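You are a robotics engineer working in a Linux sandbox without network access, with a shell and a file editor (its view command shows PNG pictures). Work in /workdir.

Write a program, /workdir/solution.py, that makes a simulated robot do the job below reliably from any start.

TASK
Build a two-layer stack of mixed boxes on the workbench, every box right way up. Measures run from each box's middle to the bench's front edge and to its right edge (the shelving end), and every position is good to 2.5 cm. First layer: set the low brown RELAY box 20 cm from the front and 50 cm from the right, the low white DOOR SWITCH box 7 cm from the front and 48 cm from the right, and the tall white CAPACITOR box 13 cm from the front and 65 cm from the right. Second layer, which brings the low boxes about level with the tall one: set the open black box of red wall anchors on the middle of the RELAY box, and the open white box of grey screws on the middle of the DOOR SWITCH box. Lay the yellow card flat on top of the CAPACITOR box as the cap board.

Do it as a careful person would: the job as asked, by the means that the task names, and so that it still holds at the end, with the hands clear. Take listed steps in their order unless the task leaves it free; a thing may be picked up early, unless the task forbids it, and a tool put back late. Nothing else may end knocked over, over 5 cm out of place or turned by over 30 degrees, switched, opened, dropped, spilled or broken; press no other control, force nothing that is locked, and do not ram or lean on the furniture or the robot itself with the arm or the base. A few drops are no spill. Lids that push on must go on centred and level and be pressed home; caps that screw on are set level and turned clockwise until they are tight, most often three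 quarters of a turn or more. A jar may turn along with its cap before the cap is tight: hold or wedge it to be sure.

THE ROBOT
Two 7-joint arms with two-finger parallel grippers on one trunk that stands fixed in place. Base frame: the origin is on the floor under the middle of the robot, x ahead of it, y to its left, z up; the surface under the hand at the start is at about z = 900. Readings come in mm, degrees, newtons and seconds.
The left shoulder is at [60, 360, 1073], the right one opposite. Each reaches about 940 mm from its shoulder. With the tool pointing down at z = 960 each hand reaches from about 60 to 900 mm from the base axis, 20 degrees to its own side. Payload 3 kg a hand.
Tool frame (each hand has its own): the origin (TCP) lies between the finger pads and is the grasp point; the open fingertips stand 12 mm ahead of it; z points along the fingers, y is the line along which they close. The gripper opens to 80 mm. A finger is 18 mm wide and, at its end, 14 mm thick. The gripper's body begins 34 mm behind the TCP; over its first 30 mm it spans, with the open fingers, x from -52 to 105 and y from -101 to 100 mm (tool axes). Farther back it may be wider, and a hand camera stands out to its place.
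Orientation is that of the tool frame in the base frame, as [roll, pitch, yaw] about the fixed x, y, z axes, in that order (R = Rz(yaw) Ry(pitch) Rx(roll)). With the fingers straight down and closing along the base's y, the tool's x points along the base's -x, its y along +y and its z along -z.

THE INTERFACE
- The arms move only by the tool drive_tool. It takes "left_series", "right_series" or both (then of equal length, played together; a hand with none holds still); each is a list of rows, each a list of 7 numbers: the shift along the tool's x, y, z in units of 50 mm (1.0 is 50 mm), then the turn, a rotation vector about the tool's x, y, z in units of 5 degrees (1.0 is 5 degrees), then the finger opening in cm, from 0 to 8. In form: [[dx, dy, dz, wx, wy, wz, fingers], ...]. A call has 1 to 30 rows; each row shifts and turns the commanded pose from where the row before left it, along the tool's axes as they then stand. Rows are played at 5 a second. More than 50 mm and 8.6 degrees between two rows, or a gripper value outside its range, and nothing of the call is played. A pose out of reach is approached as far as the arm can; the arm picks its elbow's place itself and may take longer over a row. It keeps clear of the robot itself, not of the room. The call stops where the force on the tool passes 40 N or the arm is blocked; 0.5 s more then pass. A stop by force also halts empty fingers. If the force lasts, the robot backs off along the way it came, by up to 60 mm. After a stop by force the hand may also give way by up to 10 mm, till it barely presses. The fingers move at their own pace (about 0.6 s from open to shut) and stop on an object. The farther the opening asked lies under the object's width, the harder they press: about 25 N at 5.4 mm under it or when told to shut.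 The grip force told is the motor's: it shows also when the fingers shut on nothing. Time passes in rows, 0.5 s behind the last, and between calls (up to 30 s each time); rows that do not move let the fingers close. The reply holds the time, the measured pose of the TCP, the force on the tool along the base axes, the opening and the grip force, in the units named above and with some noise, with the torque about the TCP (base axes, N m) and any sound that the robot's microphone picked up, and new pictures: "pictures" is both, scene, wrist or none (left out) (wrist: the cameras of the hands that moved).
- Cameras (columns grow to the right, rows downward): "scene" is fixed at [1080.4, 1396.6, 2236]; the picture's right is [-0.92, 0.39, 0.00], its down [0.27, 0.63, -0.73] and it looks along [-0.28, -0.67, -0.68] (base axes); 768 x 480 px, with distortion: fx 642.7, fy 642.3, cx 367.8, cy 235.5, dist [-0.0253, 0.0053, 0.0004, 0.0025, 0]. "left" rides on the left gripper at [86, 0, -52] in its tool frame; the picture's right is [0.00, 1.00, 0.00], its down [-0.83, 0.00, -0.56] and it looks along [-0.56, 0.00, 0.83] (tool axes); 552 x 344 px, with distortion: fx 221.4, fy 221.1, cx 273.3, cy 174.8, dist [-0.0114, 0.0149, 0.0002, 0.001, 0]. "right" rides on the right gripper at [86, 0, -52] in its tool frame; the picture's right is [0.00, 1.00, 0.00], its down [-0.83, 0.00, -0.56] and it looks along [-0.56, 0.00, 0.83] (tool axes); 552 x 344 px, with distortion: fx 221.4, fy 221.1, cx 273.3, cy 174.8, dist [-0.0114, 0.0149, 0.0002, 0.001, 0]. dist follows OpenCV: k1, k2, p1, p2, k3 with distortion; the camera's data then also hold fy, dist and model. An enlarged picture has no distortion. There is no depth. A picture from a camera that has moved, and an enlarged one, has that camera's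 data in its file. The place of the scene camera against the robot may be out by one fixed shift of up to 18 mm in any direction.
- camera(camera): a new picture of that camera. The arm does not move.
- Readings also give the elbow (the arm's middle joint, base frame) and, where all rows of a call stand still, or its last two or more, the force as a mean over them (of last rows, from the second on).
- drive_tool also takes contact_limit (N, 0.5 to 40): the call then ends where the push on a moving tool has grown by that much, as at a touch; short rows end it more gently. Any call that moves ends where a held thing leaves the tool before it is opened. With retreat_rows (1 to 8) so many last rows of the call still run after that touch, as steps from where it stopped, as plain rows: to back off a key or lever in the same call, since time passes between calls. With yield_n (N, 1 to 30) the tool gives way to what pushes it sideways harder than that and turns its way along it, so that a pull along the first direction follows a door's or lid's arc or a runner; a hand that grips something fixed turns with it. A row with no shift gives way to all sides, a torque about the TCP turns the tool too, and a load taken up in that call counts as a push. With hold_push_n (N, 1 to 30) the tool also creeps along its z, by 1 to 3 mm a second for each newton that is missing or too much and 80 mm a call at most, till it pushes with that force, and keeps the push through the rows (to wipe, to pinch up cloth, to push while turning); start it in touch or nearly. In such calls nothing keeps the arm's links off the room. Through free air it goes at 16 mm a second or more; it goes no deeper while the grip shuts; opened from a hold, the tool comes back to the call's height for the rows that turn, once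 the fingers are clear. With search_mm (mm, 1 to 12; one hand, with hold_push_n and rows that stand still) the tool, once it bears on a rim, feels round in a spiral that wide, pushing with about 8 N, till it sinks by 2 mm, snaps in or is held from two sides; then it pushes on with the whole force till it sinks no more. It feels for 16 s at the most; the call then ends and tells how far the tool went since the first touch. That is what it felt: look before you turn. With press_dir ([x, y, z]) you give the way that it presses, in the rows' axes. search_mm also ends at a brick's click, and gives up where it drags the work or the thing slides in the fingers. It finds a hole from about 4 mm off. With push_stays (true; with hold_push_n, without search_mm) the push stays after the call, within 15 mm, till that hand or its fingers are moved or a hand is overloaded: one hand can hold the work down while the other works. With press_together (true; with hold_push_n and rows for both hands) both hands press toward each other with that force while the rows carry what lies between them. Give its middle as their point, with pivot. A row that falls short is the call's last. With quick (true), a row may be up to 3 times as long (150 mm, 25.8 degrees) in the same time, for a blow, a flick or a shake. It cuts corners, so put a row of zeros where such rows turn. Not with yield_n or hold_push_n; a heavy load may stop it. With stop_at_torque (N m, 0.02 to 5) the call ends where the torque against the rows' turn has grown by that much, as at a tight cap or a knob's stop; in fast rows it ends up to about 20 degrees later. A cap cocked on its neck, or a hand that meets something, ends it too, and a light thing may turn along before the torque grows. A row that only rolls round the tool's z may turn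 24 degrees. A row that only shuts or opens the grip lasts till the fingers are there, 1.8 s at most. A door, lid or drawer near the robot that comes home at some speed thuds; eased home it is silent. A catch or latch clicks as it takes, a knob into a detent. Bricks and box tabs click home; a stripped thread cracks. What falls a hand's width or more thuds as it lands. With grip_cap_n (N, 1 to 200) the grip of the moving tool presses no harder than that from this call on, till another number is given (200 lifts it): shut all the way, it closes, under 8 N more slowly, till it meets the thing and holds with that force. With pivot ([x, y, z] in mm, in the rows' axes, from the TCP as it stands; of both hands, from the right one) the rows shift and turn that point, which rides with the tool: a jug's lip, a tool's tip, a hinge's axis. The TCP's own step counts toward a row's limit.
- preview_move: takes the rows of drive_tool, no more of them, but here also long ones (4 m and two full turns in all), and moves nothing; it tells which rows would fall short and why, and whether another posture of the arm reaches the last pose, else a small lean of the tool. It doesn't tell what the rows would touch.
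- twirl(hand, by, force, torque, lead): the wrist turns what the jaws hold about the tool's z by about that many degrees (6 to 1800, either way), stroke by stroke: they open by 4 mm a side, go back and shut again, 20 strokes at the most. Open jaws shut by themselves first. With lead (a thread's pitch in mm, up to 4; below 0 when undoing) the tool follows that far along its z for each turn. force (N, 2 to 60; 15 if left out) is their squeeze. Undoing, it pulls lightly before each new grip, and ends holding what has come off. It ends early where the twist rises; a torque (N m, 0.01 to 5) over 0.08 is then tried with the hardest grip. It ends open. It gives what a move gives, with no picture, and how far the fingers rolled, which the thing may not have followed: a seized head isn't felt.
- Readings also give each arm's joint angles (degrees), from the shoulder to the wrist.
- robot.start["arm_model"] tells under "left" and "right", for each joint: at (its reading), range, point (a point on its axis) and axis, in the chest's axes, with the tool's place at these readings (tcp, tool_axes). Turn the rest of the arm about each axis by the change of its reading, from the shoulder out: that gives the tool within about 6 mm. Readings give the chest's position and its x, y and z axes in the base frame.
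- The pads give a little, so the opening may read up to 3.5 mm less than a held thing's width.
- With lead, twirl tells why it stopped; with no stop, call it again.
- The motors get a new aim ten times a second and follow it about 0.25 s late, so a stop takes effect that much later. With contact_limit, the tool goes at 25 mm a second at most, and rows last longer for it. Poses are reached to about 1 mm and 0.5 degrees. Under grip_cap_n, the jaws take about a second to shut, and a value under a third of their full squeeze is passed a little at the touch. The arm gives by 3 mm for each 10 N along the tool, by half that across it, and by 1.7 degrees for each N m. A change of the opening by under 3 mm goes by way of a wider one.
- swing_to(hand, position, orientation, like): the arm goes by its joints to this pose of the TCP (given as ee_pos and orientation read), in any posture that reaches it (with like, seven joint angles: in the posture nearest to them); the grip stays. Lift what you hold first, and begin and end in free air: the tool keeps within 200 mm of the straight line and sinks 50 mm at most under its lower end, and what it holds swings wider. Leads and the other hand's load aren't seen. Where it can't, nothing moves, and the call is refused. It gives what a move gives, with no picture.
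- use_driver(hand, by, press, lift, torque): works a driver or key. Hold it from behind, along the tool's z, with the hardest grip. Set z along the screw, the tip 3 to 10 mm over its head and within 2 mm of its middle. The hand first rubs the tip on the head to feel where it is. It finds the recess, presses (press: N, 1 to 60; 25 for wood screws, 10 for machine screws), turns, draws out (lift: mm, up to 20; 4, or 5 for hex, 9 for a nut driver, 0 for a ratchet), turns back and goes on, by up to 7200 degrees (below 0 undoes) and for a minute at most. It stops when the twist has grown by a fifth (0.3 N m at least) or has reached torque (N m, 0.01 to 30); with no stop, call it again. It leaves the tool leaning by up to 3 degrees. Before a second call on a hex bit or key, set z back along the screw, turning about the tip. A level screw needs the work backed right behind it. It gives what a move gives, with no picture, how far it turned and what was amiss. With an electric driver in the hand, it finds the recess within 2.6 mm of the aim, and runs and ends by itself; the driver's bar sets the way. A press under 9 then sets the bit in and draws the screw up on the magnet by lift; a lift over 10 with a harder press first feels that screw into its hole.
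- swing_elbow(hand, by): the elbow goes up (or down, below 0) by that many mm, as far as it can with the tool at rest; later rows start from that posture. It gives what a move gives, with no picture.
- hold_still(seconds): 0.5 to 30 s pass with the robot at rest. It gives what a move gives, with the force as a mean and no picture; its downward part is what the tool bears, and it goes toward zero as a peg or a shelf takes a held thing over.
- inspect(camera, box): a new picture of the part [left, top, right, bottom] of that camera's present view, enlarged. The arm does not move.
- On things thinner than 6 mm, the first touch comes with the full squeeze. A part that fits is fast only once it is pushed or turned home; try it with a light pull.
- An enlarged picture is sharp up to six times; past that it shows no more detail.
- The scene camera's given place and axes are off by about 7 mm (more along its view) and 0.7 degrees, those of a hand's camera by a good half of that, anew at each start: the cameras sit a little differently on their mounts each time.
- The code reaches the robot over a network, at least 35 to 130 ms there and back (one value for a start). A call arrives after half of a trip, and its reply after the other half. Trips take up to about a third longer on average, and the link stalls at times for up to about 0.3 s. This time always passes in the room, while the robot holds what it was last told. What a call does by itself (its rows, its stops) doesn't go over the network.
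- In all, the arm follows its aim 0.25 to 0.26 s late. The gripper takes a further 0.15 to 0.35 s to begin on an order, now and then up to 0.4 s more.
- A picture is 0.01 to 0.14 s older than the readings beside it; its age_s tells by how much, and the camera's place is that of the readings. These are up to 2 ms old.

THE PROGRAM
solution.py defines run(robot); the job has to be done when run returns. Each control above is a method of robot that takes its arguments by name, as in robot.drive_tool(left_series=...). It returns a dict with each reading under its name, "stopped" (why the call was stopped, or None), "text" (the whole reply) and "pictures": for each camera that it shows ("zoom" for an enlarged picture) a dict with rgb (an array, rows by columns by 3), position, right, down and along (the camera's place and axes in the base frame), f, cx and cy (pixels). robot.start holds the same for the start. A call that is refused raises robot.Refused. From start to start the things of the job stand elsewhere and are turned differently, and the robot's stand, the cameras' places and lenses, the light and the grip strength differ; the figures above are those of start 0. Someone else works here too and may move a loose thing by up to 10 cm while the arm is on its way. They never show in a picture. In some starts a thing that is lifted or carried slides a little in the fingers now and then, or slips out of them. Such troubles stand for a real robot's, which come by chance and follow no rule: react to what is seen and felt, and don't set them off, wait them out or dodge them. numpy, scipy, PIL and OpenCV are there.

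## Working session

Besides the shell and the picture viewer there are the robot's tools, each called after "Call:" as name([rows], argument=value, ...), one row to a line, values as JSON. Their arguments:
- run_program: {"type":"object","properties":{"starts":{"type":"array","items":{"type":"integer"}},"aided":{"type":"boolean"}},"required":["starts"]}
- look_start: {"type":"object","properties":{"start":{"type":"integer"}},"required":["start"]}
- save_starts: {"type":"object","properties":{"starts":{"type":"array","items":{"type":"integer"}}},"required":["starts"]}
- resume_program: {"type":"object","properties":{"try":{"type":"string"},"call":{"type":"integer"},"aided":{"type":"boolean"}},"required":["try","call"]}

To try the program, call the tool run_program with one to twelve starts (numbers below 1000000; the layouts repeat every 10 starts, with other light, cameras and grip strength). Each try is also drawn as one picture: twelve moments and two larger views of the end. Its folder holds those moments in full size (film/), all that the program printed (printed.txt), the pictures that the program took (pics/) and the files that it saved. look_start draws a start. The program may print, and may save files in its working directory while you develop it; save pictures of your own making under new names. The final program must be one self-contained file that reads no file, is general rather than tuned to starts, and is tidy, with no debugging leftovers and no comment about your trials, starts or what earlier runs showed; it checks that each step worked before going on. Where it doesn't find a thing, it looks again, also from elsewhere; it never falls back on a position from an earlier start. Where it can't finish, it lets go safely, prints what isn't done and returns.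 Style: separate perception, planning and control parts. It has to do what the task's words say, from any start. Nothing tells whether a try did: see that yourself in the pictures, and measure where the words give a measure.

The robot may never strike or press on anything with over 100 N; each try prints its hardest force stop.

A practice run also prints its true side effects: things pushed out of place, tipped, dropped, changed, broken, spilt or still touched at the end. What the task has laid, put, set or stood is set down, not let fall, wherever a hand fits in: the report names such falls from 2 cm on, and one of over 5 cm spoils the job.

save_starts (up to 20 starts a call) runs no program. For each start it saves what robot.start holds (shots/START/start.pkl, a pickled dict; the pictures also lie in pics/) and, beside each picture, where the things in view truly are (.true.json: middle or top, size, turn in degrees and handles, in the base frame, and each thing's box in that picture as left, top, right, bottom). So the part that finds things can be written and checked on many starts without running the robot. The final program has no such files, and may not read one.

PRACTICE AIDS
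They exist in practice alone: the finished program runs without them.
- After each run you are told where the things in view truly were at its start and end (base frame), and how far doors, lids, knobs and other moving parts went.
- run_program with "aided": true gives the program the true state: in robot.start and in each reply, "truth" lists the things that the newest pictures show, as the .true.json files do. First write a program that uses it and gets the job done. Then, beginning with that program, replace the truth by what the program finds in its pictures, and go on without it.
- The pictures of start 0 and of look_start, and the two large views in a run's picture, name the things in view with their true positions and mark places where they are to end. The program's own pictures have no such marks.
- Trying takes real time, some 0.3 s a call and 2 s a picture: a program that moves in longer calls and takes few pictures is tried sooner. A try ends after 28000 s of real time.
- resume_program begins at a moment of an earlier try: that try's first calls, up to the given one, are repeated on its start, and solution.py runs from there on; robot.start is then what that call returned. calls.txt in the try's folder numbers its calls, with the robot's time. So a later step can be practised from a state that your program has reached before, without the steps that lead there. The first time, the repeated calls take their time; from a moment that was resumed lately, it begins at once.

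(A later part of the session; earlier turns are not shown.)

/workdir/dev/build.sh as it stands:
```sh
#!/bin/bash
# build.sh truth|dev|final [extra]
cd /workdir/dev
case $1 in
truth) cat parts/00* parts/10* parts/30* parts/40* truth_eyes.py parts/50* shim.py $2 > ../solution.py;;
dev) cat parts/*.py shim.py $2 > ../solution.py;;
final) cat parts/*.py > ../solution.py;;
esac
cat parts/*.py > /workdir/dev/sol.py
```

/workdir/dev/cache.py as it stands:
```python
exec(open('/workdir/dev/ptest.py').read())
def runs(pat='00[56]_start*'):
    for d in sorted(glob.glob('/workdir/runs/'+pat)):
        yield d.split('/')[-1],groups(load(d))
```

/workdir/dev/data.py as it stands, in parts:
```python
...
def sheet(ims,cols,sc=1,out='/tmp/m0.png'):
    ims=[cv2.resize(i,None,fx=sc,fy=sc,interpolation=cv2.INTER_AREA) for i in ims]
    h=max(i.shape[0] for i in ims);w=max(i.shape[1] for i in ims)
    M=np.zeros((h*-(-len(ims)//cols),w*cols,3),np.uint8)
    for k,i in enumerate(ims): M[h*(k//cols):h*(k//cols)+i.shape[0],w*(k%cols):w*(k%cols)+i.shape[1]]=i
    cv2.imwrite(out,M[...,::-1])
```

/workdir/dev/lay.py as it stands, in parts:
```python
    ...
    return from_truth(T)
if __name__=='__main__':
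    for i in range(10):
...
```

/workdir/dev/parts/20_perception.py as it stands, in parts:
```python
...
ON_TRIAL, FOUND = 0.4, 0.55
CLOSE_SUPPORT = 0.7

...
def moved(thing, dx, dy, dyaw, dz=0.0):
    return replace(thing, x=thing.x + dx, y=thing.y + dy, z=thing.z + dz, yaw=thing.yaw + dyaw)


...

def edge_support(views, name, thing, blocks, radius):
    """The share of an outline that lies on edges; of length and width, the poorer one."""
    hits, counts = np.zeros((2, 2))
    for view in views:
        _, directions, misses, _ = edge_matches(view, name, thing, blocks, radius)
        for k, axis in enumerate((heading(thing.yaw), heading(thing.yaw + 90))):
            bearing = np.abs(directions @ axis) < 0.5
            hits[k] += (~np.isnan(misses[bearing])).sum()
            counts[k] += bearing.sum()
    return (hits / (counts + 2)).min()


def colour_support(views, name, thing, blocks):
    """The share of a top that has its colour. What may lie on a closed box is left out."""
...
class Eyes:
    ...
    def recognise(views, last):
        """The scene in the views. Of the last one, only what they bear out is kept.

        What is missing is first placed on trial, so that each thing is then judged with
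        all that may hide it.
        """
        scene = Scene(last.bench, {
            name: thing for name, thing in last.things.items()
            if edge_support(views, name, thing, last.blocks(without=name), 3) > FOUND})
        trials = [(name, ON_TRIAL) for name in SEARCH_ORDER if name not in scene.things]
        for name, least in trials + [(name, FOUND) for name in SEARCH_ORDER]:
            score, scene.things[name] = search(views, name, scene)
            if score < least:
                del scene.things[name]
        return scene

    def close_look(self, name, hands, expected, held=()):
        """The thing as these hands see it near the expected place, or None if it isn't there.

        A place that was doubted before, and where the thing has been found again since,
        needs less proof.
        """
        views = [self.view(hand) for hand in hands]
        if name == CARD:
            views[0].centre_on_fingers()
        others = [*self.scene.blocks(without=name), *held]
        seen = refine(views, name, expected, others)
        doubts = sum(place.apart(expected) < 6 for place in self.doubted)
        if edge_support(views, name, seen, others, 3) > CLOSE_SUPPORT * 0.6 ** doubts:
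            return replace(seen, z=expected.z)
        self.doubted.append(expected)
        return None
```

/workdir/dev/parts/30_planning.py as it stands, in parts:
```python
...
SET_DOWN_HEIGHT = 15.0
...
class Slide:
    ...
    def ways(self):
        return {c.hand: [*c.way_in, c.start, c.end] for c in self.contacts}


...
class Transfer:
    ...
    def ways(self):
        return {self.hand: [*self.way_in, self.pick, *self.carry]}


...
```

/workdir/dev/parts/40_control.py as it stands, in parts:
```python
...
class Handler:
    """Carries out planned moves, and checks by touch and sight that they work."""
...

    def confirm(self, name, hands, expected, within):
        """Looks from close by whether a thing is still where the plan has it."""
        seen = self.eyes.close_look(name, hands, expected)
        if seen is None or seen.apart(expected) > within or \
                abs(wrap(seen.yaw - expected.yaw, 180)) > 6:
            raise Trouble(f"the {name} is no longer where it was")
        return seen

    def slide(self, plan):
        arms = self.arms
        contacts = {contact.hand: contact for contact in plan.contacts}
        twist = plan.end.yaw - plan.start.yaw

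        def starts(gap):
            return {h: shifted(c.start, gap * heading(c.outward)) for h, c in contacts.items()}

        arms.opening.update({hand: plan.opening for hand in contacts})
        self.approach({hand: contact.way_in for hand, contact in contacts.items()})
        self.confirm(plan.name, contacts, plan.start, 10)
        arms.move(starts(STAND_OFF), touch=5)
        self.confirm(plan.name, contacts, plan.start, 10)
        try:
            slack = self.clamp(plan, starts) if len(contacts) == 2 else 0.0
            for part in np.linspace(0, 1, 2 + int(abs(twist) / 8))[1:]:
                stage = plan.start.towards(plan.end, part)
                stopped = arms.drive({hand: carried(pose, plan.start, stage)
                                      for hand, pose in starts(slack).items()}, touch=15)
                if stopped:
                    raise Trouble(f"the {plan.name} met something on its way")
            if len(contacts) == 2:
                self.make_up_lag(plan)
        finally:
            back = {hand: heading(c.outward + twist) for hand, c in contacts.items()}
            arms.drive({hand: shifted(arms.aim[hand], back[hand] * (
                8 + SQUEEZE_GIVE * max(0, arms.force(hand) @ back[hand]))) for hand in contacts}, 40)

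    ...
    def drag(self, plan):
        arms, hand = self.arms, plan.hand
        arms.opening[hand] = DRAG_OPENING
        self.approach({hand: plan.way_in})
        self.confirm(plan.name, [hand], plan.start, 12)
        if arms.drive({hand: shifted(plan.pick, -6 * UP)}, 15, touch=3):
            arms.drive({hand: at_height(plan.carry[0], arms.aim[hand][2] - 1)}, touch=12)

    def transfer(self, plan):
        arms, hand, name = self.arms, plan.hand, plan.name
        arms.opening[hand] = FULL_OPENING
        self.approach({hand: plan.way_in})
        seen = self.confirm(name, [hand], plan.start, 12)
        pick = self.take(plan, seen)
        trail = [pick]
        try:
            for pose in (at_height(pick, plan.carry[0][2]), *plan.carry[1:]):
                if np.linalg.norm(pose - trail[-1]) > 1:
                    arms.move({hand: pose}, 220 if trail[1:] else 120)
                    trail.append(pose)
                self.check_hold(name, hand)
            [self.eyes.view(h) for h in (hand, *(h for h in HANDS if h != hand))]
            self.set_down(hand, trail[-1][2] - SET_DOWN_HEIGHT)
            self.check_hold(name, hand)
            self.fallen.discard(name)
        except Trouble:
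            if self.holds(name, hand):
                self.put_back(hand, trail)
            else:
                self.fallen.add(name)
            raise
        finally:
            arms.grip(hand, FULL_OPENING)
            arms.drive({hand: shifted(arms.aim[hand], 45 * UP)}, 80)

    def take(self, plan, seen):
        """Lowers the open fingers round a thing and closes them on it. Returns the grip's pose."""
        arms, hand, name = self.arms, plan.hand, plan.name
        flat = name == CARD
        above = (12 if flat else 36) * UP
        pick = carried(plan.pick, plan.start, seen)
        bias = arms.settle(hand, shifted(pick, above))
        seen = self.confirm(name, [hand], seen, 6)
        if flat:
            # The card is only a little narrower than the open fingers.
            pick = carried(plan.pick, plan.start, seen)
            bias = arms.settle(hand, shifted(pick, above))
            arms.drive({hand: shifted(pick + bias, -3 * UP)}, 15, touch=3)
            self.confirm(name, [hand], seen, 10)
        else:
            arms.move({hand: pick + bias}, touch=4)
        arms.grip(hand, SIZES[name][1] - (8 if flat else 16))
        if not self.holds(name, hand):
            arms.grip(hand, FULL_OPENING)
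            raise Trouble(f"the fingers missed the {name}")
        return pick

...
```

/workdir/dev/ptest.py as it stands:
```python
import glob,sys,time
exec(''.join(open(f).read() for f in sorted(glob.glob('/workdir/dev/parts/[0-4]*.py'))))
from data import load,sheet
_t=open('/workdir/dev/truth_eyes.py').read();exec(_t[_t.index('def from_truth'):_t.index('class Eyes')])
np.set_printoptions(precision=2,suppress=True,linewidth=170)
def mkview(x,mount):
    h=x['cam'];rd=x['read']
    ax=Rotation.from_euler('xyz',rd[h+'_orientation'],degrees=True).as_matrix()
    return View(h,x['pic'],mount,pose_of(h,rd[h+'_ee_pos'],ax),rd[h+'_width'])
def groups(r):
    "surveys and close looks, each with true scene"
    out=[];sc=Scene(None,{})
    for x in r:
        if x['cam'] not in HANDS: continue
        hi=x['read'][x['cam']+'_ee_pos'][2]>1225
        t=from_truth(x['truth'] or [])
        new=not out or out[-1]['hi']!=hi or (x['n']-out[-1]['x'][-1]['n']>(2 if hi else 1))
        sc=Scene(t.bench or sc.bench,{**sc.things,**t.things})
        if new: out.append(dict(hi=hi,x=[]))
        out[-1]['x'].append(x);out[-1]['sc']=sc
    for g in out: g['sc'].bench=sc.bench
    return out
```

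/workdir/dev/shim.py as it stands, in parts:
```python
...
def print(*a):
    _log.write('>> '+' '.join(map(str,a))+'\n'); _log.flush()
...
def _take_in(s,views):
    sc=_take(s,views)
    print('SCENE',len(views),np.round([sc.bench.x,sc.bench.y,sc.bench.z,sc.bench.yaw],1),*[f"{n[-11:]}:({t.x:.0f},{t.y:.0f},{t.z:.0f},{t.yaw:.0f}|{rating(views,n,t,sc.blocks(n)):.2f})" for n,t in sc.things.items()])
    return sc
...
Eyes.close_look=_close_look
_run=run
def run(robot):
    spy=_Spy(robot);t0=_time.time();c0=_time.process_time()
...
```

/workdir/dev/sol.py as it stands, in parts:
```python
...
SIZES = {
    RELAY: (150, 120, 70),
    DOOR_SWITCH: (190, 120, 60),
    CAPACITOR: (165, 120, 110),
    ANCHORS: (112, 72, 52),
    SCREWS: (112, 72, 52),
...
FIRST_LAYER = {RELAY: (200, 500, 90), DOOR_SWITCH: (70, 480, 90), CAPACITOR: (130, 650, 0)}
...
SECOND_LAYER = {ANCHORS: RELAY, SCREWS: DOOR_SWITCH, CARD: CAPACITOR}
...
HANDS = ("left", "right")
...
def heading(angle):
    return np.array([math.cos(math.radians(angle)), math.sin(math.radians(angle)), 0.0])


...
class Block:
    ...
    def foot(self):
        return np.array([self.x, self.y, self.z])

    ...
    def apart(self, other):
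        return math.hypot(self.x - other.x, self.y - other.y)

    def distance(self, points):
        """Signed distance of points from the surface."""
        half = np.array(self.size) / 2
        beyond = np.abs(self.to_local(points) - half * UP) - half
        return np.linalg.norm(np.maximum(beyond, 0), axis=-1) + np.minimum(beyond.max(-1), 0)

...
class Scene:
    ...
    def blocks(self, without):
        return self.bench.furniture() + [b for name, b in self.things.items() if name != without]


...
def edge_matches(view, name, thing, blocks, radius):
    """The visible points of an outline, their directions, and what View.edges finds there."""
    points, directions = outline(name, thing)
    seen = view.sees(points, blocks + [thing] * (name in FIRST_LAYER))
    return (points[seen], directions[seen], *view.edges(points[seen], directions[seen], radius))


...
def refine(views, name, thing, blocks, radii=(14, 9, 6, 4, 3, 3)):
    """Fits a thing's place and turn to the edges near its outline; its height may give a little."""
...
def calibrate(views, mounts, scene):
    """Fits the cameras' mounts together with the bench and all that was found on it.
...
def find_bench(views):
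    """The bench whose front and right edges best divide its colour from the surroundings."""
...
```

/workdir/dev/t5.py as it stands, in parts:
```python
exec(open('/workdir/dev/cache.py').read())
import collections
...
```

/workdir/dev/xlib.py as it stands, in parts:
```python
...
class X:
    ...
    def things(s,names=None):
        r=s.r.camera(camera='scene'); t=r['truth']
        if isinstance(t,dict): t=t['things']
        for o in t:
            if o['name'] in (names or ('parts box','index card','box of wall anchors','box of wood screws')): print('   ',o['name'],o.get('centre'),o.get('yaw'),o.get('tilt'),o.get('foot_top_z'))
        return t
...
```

Call:
run_program(starts=[10,17], aided=true)

```text
start 10: the program ran to its end; ended at 131 s after 71 calls; force stops 0; side effects: none; picture: runs/011_start10/film.png
truly, at the start (base frame, mm): parts box middle [800.0, -50.0, 935.0], turned -90.0 degrees; workbench front top [570.0, 150.0, 900.0], turned -90.0 degrees; parts box middle [510.0, -230.0, 930.0], turned -90.0 degrees; parts box middle [586.0, 256.0, 955.0], turned 0.0 degrees; box of wall anchors middle [820.0, 234.0, 926.0], turned 0.0 degrees; box of wood screws middle [703.0, -254.0, 926.0], turned 0.0 degrees; index card middle [587.0, 463.0, 901.0], turned 1.0 degrees; power dial middle [924.0, 296.0, 1098.0], turned to 120.0 degrees (shut 0.0, open 120.0); time dial middle [924.0, 296.0, 1018.0], turned to 0.0 degrees (shut 0.0, open 300.0); case screw middle [765.0, -405.0, 921.0], turned -90.0 degrees; case screw middle [765.0, -421.0, 921.0], turned -90.0 degrees; start button middle [929.0, 274.0, 954.0], slid to -0.0 (shut 0.0, open 2.0); case screw middle [785.0, -413.0, 921.0], turned -90.0 degrees;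 steel parts dish middle [775.0, -420.0, 915.0], turned -90.0 degrees; stop button middle [929.0, 318.0, 954.0], slid to -0.0 (shut 0.0, open 2.0); crumpled foil wrapper middle [902.0, 200.0, 911.0]
truly, at the end (base frame, mm): parts box middle [800.0, -50.0, 935.0], turned -90.0 degrees; workbench front top [570.0, 150.0, 900.0], turned -90.0 degrees; parts box middle [510.0, -230.0, 930.0], turned -90.0 degrees; parts box middle [587.0, 184.0, 955.0], turned 0.0 degrees; box of wall anchors middle [820.0, 234.0, 926.0], turned 0.0 degrees; box of wood screws middle [703.0, -254.0, 926.0], turned 0.0 degrees; index card middle [603.0, 495.0, 901.0], turned 2.0 degrees
truly, parts that move: power dial turns from 0 (shut) to 120 (open) degrees: 120 at the start, 120 to 120 on the way, 120 at the end; time dial turns from 0 (shut) to 300 (open) degrees: 0 at the start, 0 to 0 on the way, 0 at the end; start button slides from 0 (shut) to 2 (open) mm: -0 at the start, -0 to -0 on the way, -0 at the end; stop button slides from 0 (shut) to 2 (open) mm: -0 at the start, -0 to -0 on the way, -0 at the end; microwave door turns from 0 (shut) to 112 (open) degrees: 0 at the start, 0 to 0 on the way, 0 at the end; third roller wheel turns from 0 (shut) to 360 (open) degrees: -0.1 at the start, -0.1 to -0.1 on the way, -0.1 at the end; second roller wheel turns from 0 (shut) to 360 (open) degrees: -0.1 at the start, -0.1 to -0.1 on the way, -0.1 at the end

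start 17: the program ran to its end; ended at 141 s after 78 calls; force stops 0; side effects: none; picture: runs/011_start17/film.png
truly, at the start (base frame, mm): parts box middle [755.0, -40.0, 935.0], turned -90.0 degrees; workbench front top [570.0, 150.0, 900.0], turned -90.0 degrees; parts box middle [510.0, -230.0, 930.0], turned -90.0 degrees; parts box middle [579.0, 339.0, 955.0], turned 0.0 degrees; box of wall anchors middle [810.0, 385.0, 926.0], turned 0.0 degrees; box of wood screws middle [698.0, -286.0, 926.0], turned 0.0 degrees; index card middle [676.0, 515.0, 901.0], turned 86.0 degrees; case screw middle [765.0, -405.0, 921.0], turned -90.0 degrees; case screw middle [765.0, -421.0, 921.0], turned -90.0 degrees; case screw middle [785.0, -413.0, 921.0], turned -90.0 degrees; steel parts dish middle [775.0, -420.0, 915.0], turned -90.0 degrees; case screw middle [785.0, -429.0, 921.0], turned -90.0 degrees; power dial middle [924.0, 296.0, 1098.0], turned to 120.0 degrees (shut 0.0, open 120.0); time dial middle [924.0, 296.0, 1018.0], turned to 0.0 degrees (shut 0.0, open 300.0)
truly, at the end (base frame, mm): parts box middle [755.0, -40.0, 935.0], turned -90.0 degrees; workbench front top [570.0, 150.0, 900.0], turned -90.0 degrees; parts box middle [510.0, -230.0, 930.0], turned -90.0 degrees; parts box middle [579.0, 268.0, 955.0], turned 0.0 degrees; box of wall anchors middle [810.0, 385.0, 926.0], turned 0.0 degrees; box of wood screws middle [698.0, -286.0, 926.0], turned 0.0 degrees; index card middle [693.0, 549.0, 901.0], turned 86.0 degrees
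truly, parts that move: power dial turns from 0 (shut) to 120 (open) degrees: 120 at the start, 120 to 120 on the way, 120 at the end; time dial turns from 0 (shut) to 300 (open) degrees: 0 at the start, 0 to 0 on the way, 0 at the end; microwave door turns from 0 (shut) to 112 (open) degrees: 0 at the start, 0 to 0 on the way, 0 at the end; start button slides from 0 (shut) to 2 (open) mm: -0 at the start, -0 to -0 on the way, -0 at the end; stop button slides from 0 (shut) to 2 (open) mm: -0 at the start, -0 to -0 on the way, -0 at the end; first roller wheel turns from 0 (shut) to 360 (open) degrees: 0.1 at the start, 0.1 to 0.1 on the way, 0.1 at the end; third roller wheel turns from 0 (shut) to 360 (open) degrees: -0.1 at the start, -0.1 to -0.1 on the way, -0.1 at the end
```

```bash
cd /workdir/runs/011_start10; grep -v "camera\|TRUE\|swing" log.txt | cut -c1-200 | sed -n '1,44p'; grep "EXP\|ELBOW\|LEANT\|TROUBLE\|elbow" ../011_start17/log.txt | cut -c1-200
```

```text
1 drive_tool t=3.8 l[16] [619.5,519.8,1240.5] [180.0,0.1,59.7] F[0.1,-0.8,1.0] w79.9 r[16] [580.2,1.2,1250.0] [-180.0,0.0,179.9] F[0.1,-0.8,0.1] w80.0 lim= 
4 drive_tool t=8.4 l[20] [579.4,158.9,1249.7] [179.9,0.1,-149.8] F[-0.3,-0.4,0.3] w79.9 r[20] [700.7,-268.8,1239.7] [-172.4,-9.2,-40.3] F[-1.3,-0.3,0.6] w80.0 lim= 
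7 drive_tool t=14.7 l[28] [699.3,129.6,1240.6] [176.0,-21.7,10.8] F[-0.1,0.6,0.3] w79.9 r[28] [539.6,-329.2,1240.2] [180.0,0.2,-135.1] F[0.1,-0.7,0.7] w80.0 lim= 
10 drive_tool t=18.2 l[14] [669.7,249.6,1260.3] [179.7,-19.9,90.1] F[-0.2,-0.9,0.7] w79.9 r[14] [669.1,-199.0,1259.8] [-179.8,-19.8,-90.3] F[-0.5,-0.2,-0.5] w80.0 lim= 
13 drive_tool t=21.8 l[14] [500.3,329.8,1269.5] [179.7,-2.0,-179.9] F[-0.3,-0.2,-0.3] w79.9 r[14] [499.8,-248.8,1269.9] [-180.0,-1.9,-180.0] F[0.4,-0.3,0.1] w80.0 lim= 
>> SCENE 10 [ 4.406e+02 -5.394e+02  8.999e+02  1.000e-01] PACITOR box:(586,255,900,0|0.92) RELAY box:(800,-50,900,-90|0.86)  SWITCH box:(511,-230,900,-90|0.88) all anchors:(820,232,900,-1|0.85) x of s
18 preview_move t=23.6 every row is in reach
>> EXP drag ('Drag', array([617., 522., 900.]), 0, [])
19 drive_tool t=48.2 l[6] [586.9,462.6,1099.6] [-179.8,-0.2,-178.8] F[0.4,0.2,0.2] w29.6 r[6] [430.0,-330.1,1230.5] [180.0,-11.9,-179.9] F[-0.5,-0.4,-0.2] w80.0 lim= 
20 drive_tool t=49.7 l[5] [586.8,461.4,959.9] [-179.9,-0.1,-178.8] F[0.5,0.7,0.9] w29.6 lim= 
>> CLOSE yellow card [ 0.5  0.6 -0.1]
22 drive_tool t=53.9 l[18] [587.4,461.9,914.7] [-179.9,-0.1,-178.8] F[-0.2,0.0,0.5] w29.5 lim=3 stopped in row 18 (left hand): the force on the tool changed by as much as was asked; the commanded pose
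23 drive_tool t=57.1 l[2] [616.3,521.6,914.6] [180.0,0.2,-178.4] F[0.5,-1.4,3.5] w29.8 lim=12 
24 drive_tool t=59.0 l[7] [616.6,521.8,1100.2] [179.9,0.3,-178.4] F[-0.2,-0.4,-0.3] w29.7 lim= 
25 preview_move t=59.0 every row is in reach
>> EXP push screws sideways ('Slide', array([ 705., -203.,  900.]), 70, [array([ 705., -298.,  946.,   90.,   10.,    0.])])
26 drive_tool t=62.5 l[14] [429.3,399.3,1230.2] [179.7,-11.9,-179.5] F[-0.3,-0.1,0.4] w29.7 r[14] [705.7,-313.9,1101.2] [-180.0,9.9,-89.7] F[0.0,-0.2,-0.5] w70.0 lim= 
27 drive_tool t=63.8 r[4] [705.0,-313.9,1001.8] [-179.8,9.9,-89.9] F[0.3,0.4,0.3] w70.0 lim= 
>> CLOSE box of screws [-0.1  0.8  0.7]
29 drive_tool t=66.6 r[2] [705.3,-313.9,947.5] [-179.9,9.9,-90.0] F[0.0,0.0,-0.3] w70.0 lim=5 
>> CLOSE box of screws None
>> TROUBLE the box of screws is no longer where it was
31 drive_tool t=68.4 r[6] [705.6,-314.0,1100.0] [-179.9,9.8,-90.0] F[0.3,0.4,-0.4] w70.0 lim= 
32 preview_move t=68.4 every row is in reach
>> EXP push cap ('Slide', array([586., 185., 900.]), 70, [array([586., 325., 977., -90., -10.,  -0.])])
33 drive_tool t=71.9 l[14] [585.4,339.8,1099.6] [-179.9,9.8,90.3] F[-0.8,0.0,0.1] w69.6 r[14] [430.1,-329.5,1230.0] [179.9,-11.9,179.9] F[-0.8,0.0,0.5] w70.0 lim= 
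34 drive_tool t=72.9 l[2] [584.9,341.0,1058.4] [-179.9,9.8,90.4] F[-0.3,-0.2,0.5] w69.6 lim= 
>> CLOSE CAPACITOR box [ 0.  -0.5  0. ]
36 drive_tool t=77.0 l[3] [585.4,340.1,976.2] [-179.9,9.8,90.4] F[0.2,-0.4,-0.2] w69.6 lim=5 
>> CLOSE CAPACITOR box [ 0.2 -0.6 -0.1]
38 drive_tool t=81.1 l[3] [586.7,254.4,977.0] [-179.9,9.8,90.4] F[-0.1,1.1,0.3] w69.6 lim=15 
39 drive_tool t=82.1 l[2] [585.9,263.3,976.1] [-179.9,9.9,90.5] F[0.4,0.5,-0.2] w69.6 lim= 
40 drive_tool t=83.6 l[5] [586.2,263.0,1099.2] [-179.9,9.8,90.4] F[-0.5,-0.3,-0.2] w69.6 lim= 
41 drive_tool t=87.2 l[15] [670.0,250.2,1259.5] [180.0,-20.0,90.3] F[-0.9,0.3,0.6] w79.3 r[15] [669.1,-198.8,1261.0] [-179.8,-19.9,-90.0] F[0.8,-0.3,0.8] w79.9 lim= 
44 drive_tool t=90.9 l[14] [499.7,328.1,1269.8] [-180.0,-2.0,-179.7] F[0.1,0.5,0.5] w79.3 r[14] [499.7,-249.3,1270.5] [179.9,-2.0,-179.7] F[0.6,-0.3,0.2] w79.9 lim= 
>> SCENE 4 [ 4.406e+02 -5.394e+02  8.999e+02  1.000e-01] RELAY box:(800,-50,900,-90|0.84)  SWITCH box:(511,-230,900,-90|0.87) all anchors:(820,232,900,-1|0.80) x of screws:(705,-252,900,-0|0.89) PACIT
>> EXP push relay None
49 preview_move t=93.0 every row is in reach
>> EXP push door ('Slide', array([ 511., -110.,  900.]), 70, [array([ 511., -335.,  954.,   90.,   10.,    0.])])
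50 drive_tool t=103.1 l[13] [430.3,400.0,1230.3] [179.9,-12.0,-179.9] F[-0.3,-0.2,-0.3] w79.3 r[13] [510.5,-350.9,1099.9] [-180.0,10.1,-89.8] F[0.8,0.2,0.2] w70.1 lim= 
51 drive_tool t=104.5 r[4] [510.8,-350.5,1008.0] [179.9,10.1,-89.9] F[-0.5,0.8,0.7] w70.1 lim= 
>> CLOSE DOOR SWITCH box [-0.5  1.   0. ]
53 drive_tool t=107.3 r[2] [511.4,-350.3,954.0] [179.9,10.1,-89.9] F[-0.1,-0.8,0.2] w70.1 lim=5 
>> CLOSE DOOR SWITCH box None
>> EXP drag ('Drag', array([705., 574., 899.]), 0, [])
>> EXP push screws sideways ('Slide', array([ 700., -235.,  899.]), 70, [array([ 700., -331.,  945.,   90.,   10.,    0.])])
>> TROUBLE the box of screws is no longer where it was
>> EXP push cap ('Slide', array([578., 269., 899.]), 70, [array([577., 409., 976., -90., -10.,  -0.])])
>> EXP push relay ('Slide', array([684., -41., 899.]), 70, [array([831., -43., 962., 178.,  10., -22.])])
>> TROUBLE the RELAY box is no longer where it was
>> EXP push door ('Slide', array([ 509., -111.,  899.]), 70, [array([ 509., -336.,  953.,   90.,   10.,    0.])])
>> TROUBLE the DOOR SWITCH box is no longer where it was
>> EXP poke anchors ('Slide', array([811., 434., 899.]), 70, [array([804., 300., 945.,  -2.,  -0., -10.])])
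>> TROUBLE the box of wall anchors is no longer where it was
>> elbow -381.0 clock 141.2 real 216 cpu 32
```

```bash
cd /workdir/dev; cat > t7.py <<'E'
exec(open('/workdir/dev/cache.py').read())
def tally(views, name, thing, blocks, radius=3):
    hits, counts = np.zeros((2, 2))
    for view in views:
        _, directions, misses, _ = edge_matches(view, name, thing, blocks, radius)
        for k, axis in enumerate((heading(thing.yaw), heading(thing.yaw + 90))):
            bearing = np.abs(directions @ axis) < 0.5
            hits[k] += (~np.isnan(misses[bearing])).sum()
            counts[k] += bearing.sum()
    return hits,counts
if __name__=='__main__':
  ims=[]
  for name,G in runs('011_start1*'):
    g=G[0];sc=g['sc'];mounts={h:np.zeros(6) for h in HANDS}
    V=[mkview(x,mounts[x['cam']]) for x in g['x']]
    s2=calibrate(V,mounts,Scene(find_bench(V),sc.things))
    for k,g in enumerate(G):
        if g['hi']: continue
        sc=g['sc'];V=[mkview(x,mounts[x['cam']]) for x in g['x']];tcp=np.array(g['x'][0]['read'][g['x'][0]['cam']+'_ee_pos'])
        n=min(SIZES,key=lambda m:sc.things[m].distance(tcp));tr=sc.things[n];oth=sc.blocks(n)
        c=refine(V,n,tr,oth);print(name,n,tcp[2],tally(V,n,c,oth),round(c.apart(tr),1))
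        if name.endswith('17'): ims.append(g['x'][0]['pic']['rgb'])
  sheet(ims[1:],4,.6,'/workdir/pics/v2.png')
E
python3 t7.py
```

```text
011_start10 yellow card 959.9 (array([10., 20.]), array([10., 20.])) 1.6
011_start10 box of screws 1001.8 (array([10., 18.]), array([10., 18.])) 2.8
011_start10 box of screws 947.5 (array([4., 7.]), array([4., 7.])) 2.9
011_start10 CAPACITOR box 1058.4 (array([25., 68.]), array([25., 69.])) 1.3
011_start10 CAPACITOR box 976.2 (array([11., 27.]), array([11., 27.])) 1.4
011_start10 DOOR SWITCH box 1008.0 (array([45., 34.]), array([45., 34.])) 1.1
011_start10 DOOR SWITCH box 954.0 (array([20.,  3.]), array([20.,  3.])) 1.5
011_start10 box of wall anchors 999.1 (array([ 6., 15.]), array([ 6., 15.])) 2.6
011_start10 box of wall anchors 945.0 (array([0., 2.]), array([0., 2.])) 4.2
011_start17 yellow card 959.1 (array([11., 20.]), array([11., 20.])) 0.2
011_start17 box of screws 1000.1 (array([10., 18.]), array([10., 18.])) 2.5
011_start17 box of screws 944.6 (array([0., 7.]), array([0., 7.])) 6.3
011_start17 CAPACITOR box 1057.4 (array([25., 68.]), array([25., 69.])) 0.5
011_start17 CAPACITOR box 975.9 (array([11., 27.]), array([11., 27.])) 0.4
011_start17 RELAY box 1027.0 (array([ 9., 31.]), array([ 9., 31.])) 1.3
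011_start17 RELAY box 962.3 (array([ 0., 10.]), array([ 0., 10.])) 0.3
011_start17 DOOR SWITCH box 1007.4 (array([46., 34.]), array([47., 36.])) 0.2
011_start17 DOOR SWITCH box 952.2 (array([20.,  2.]), array([20.,  2.])) 0.3
011_start17 box of wall anchors 1002.0 (array([ 8., 17.]), array([ 8., 17.])) 3.8
011_start17 box of wall anchors 946.1 (array([0., 6.]), array([0., 6.])) 5.7
```

View /workdir/pics/v2.png

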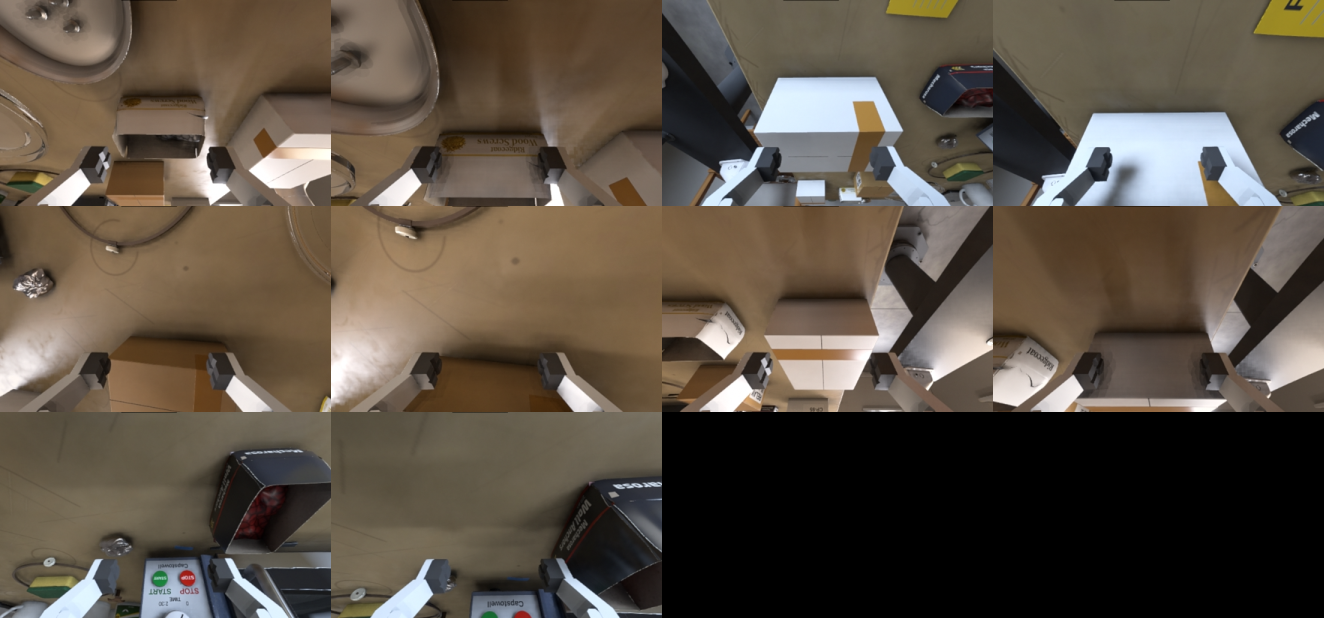

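```bash
cd /workdir/dev; python3 - <<'E'
p='parts/20_perception.py';s=open(p).read()
s=s.replace('''def edge_support(views, name, thing, blocks, radius):
    """The share of an outline that lies on edges; of length and width, the poorer one."""
''','''def edge_support(views, name, thing, blocks, presumed=0.0):
    """The share of an outline that lies on edges; of length and width, the poorer one.

    Where little of the outline is in view, the share tends to the presumed one.
    """
''').replace("edge_matches(view, name, thing, blocks, radius)\n        for k","edge_matches(view, name, thing, blocks, 3)\n        for k").replace("(hits / (counts + 2)).min()","((hits + 2 * presumed) / (counts + 2)).min()")
s=s.replace('''    return math.sqrt(colour_support(views, name, thing, blocks)) * \\
        edge_support(views, name, thing, blocks, 3)''','''    colour = colour_support(views, name, thing, blocks)
    return math.sqrt(colour) * edge_support(views, name, thing, blocks)''')
s=s.replace("last.blocks(without=name), 3) > FOUND","last.blocks(without=name)) > FOUND").replace("edge_support(views, name, seen, others, 3)","edge_support(views, name, seen, others, 1.0)")
open(p,'w').write(s)
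E
cat > t4.py <<'E'
exec(open('/workdir/dev/cache.py').read())
import collections
rng=np.random.default_rng(0)
T=collections.defaultdict(list);F=collections.defaultdict(list)
for name,G in runs(sys.argv[1]):
    g=G[0];sc=g['sc'];mounts={h:np.zeros(6) for h in HANDS}
    V=[mkview(x,mounts[x['cam']]) for x in g['x']]
    s2=calibrate(V,mounts,Scene(find_bench(V),sc.things));dz=s2.bench.z-900
    j=0
    for k,g in enumerate(G):
        if g['hi']: j=0;continue
        j+=1
        sc=g['sc'];V=[mkview(x,mounts[x['cam']]) for x in g['x']]
        tcp=np.mean([x['read'][x['cam']+'_ee_pos'] for x in g['x']],0)
        n=min([m for m in SIZES if (m in FIRST_LAYER)==(len(V)==2)],key=lambda m:np.linalg.norm((sc.things[m].foot-tcp)[:2]))
        if j==4: n=SECOND_LAYER[n]
        tr=moved(sc.things[n],0,0,0,dz);oth=sc.blocks(n)
        for rep in range(3):
            c=refine(V,n,moved(tr,*rng.normal(0,[1.5,1.5,1])),oth)
            T[n,j].append([edge_support(V,n,c,oth,1),c.apart(tr),abs(c.yaw-tr.yaw)])
        for rep in range(12):
            a=rng.uniform(0,360) if rep>3 else tr.yaw+90*rep
            e=moved(tr,*(rng.uniform(25,90)*heading(a))[:2],rng.normal(0,2));c=refine(V,n,e,oth)
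            F[n,j].append(edge_support(V,n,c,oth,1)*(c.apart(e)<12 and abs(c.yaw-e.yaw)<6))
for key in T:
    t=np.array(T[key]);f=np.array(F[key]);print(key,len(t),'true min/10%',np.percentile(t[:,0],[0,10]),'err max',t[:,1:].max(0),'false pass at .7 .8 .85',np.array([(f>x).mean() for x in(.7,.8,.85)]))
E
python3 t4.py '006_start2*'
```

```text
('RELAY box', 1) 51 true min/10% [0.96 0.97] err max [1.31 0.79] false pass at .7 .8 .85 [0. 0. 0.]
('RELAY box', 2) 51 true min/10% [0.92 0.93] err max [1.64 1.07] false pass at .7 .8 .85 [0. 0. 0.]
('DOOR SWITCH box', 1) 30 true min/10% [0.95 0.96] err max [1.24 0.54] false pass at .7 .8 .85 [0. 0. 0.]
('DOOR SWITCH box', 2) 30 true min/10% [0.89 0.92] err max [1.38 0.6 ] false pass at .7 .8 .85 [0. 0. 0.]
('CAPACITOR box', 1) 30 true min/10% [0.92 0.93] err max [1.35 0.9 ] false pass at .7 .8 .85 [0. 0. 0.]
('CAPACITOR box', 2) 30 true min/10% [0.95 0.97] err max [1.46 0.98] false pass at .7 .8 .85 [0. 0. 0.]
('box of wall anchors', 1) 30 true min/10% [1. 1.] err max [4.74 1.82] false pass at .7 .8 .85 [0.05 0.02 0.  ]
('box of wall anchors', 2) 30 true min/10% [0.92 0.99] err max [6.96 1.04] false pass at .7 .8 .85 [0.22 0.04 0.03]
('box of wall anchors', 3) 30 true min/10% [0.12 0.19] err max [18.26  4.33] false pass at .7 .8 .85 [0.34 0.27 0.25]
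('RELAY box', 4) 30 true min/10% [0.91 0.92] err max [4.05 3.01] false pass at .7 .8 .85 [0.14 0.1  0.08]
('box of screws', 1) 30 true min/10% [1. 1.] err max [2.86 0.53] false pass at .7 .8 .85 [0.03 0.   0.  ]
('box of screws', 2) 30 true min/10% [1. 1.] err max [2.68 0.41] false pass at .7 .8 .85 [0.08 0.03 0.  ]
('box of screws', 3) 30 true min/10% [0.82 1.  ] err max [7.33 6.58] false pass at .7 .8 .85 [0.41 0.28 0.24]
('DOOR SWITCH box', 4) 30 true min/10% [1. 1.] err max [3.   0.75] false pass at .7 .8 .85 [0.38 0.26 0.25]
('yellow card', 1) 36 true min/10% [1. 1.] err max [4.3  0.69] false pass at .7 .8 .85 [0. 0. 0.]
('yellow card', 2) 33 true min/10% [1. 1.] err max [2.38 0.73] false pass at .7 .8 .85 [0. 0. 0.]
('yellow card', 3) 33 true min/10% [1. 1.] err max [2.33 0.74] false pass at .7 .8 .85 [0.01 0.   0.  ]
('CAPACITOR box', 4) 30 true min/10% [0.88 0.94] err max [2.19 0.48] false pass at .7 .8 .85 [0.15 0.09 0.08]
```

```bash
cd /workdir/dev; python3 - <<'E'
p='parts/20_perception.py';s=open(p).read()
s=s.replace("CLOSE_SUPPORT = 0.7","CLOSE_SUPPORT = 0.8").replace("CLOSE_SUPPORT * 0.6 ** doubts","CLOSE_SUPPORT * 0.7 ** doubts")
open(p,'w').write(s)
p='parts/40_control.py';s=open(p).read()
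s=s.replace('''            [self.eyes.view(h) for h in (hand, *(h for h in HANDS if h != hand))]
''','''            self.confirm_support(plan)
''')
s=s.replace("def confirm(self, name, hands, expected, within):","def confirm(self, name, hands, expected, within=10, held=()):").replace("self.eyes.close_look(name, hands, expected)","self.eyes.close_look(name, hands, expected, held)")
s=s.replace("plan.start, 10)","plan.start)").replace("plan.start, 12)","plan.start)").replace("[hand], seen, 6)","[hand], seen)").replace("[hand], seen, 10)","[hand], seen)")
s=s.replace("expected, within=10, held=())","expected, held=())").replace("seen.apart(expected) > within or \\\n                abs(","seen.apart(expected) > 10 or abs(")
s=s.replace('''    def slide(self, plan):''','''    def confirm_support(self, plan):
        """Looks, past the held thing, whether the box that it goes on is still there."""
        scene, support = self.eyes.scene, SECOND_LAYER[plan.name]
        if plan.end.z > scene.bench.z + 5:
            held = replace(plan.end, z=plan.end.z + SET_DOWN_HEIGHT)
            self.confirm(support, [plan.hand], scene.things[support], [held])

    def slide(self, plan):''')
open(p,'w').write(s)
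s=open('shim.py').read()
s=s.replace("np.round([sc.bench.x,sc.bench.y,sc.bench.z,sc.bench.yaw],1)","f'{sc.bench.x:.0f},{sc.bench.y:.0f}'").replace("n[-11:]","n[-6:]").replace("for n,t in sc.things.items()])","for n in SIZES if n in sc.things for t in [sc.things[n]]])")
s=s.replace("_run=run\n","""_carry=Handler.carry_out
def _carry_out(s,p):
    print('PLAN',type(p).__name__,p.name,p.end.foot.round(),{h:w[2].round() for h,w in p.ways().items()})
    _carry(s,p)
Handler.carry_out=_carry_out
_run=run
""")
open('shim.py','w').write(s)
E
grep -n "confirm(" parts/40_control.py; ./build.sh dev; python3 -c "import sys; sys.path.insert(0,'/workdir/dev'); import sol"; cat > rep.sh <<'E'
#!/bin/bash
for d in /workdir/runs/$1; do echo "== $(basename $d) plans $(grep -c '>> PLAN' $d/log.txt) $(grep '>> elbow' $d/log.txt) | $(grep '>> Done' $d/log.txt | sed 's/.* is \([0-9]*\) mm.*/\1/' | tr '\n' ' ')"; grep ">>\|ELBOW\|LEANT\|SOUND" $d/log.txt | grep -v ">> SCENE [46] \|>> CLOSE.*\[\|>> PLAN\|>> Done\|>> elbow" | cut -c1-${2:-170}; done
E
chmod +x rep.sh
```

```text
164:    def confirm(self, name, hands, expected, held=()):
176:            self.confirm(support, [plan.hand], scene.things[support], [held])
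188:        self.confirm(plan.name, contacts, plan.start)
190:        self.confirm(plan.name, contacts, plan.start)
235:        self.confirm(plan.name, [hand], plan.start)
243:        seen = self.confirm(name, [hand], plan.start)
273:        seen = self.confirm(name, [hand], seen)
279:            self.confirm(name, [hand], seen)
```

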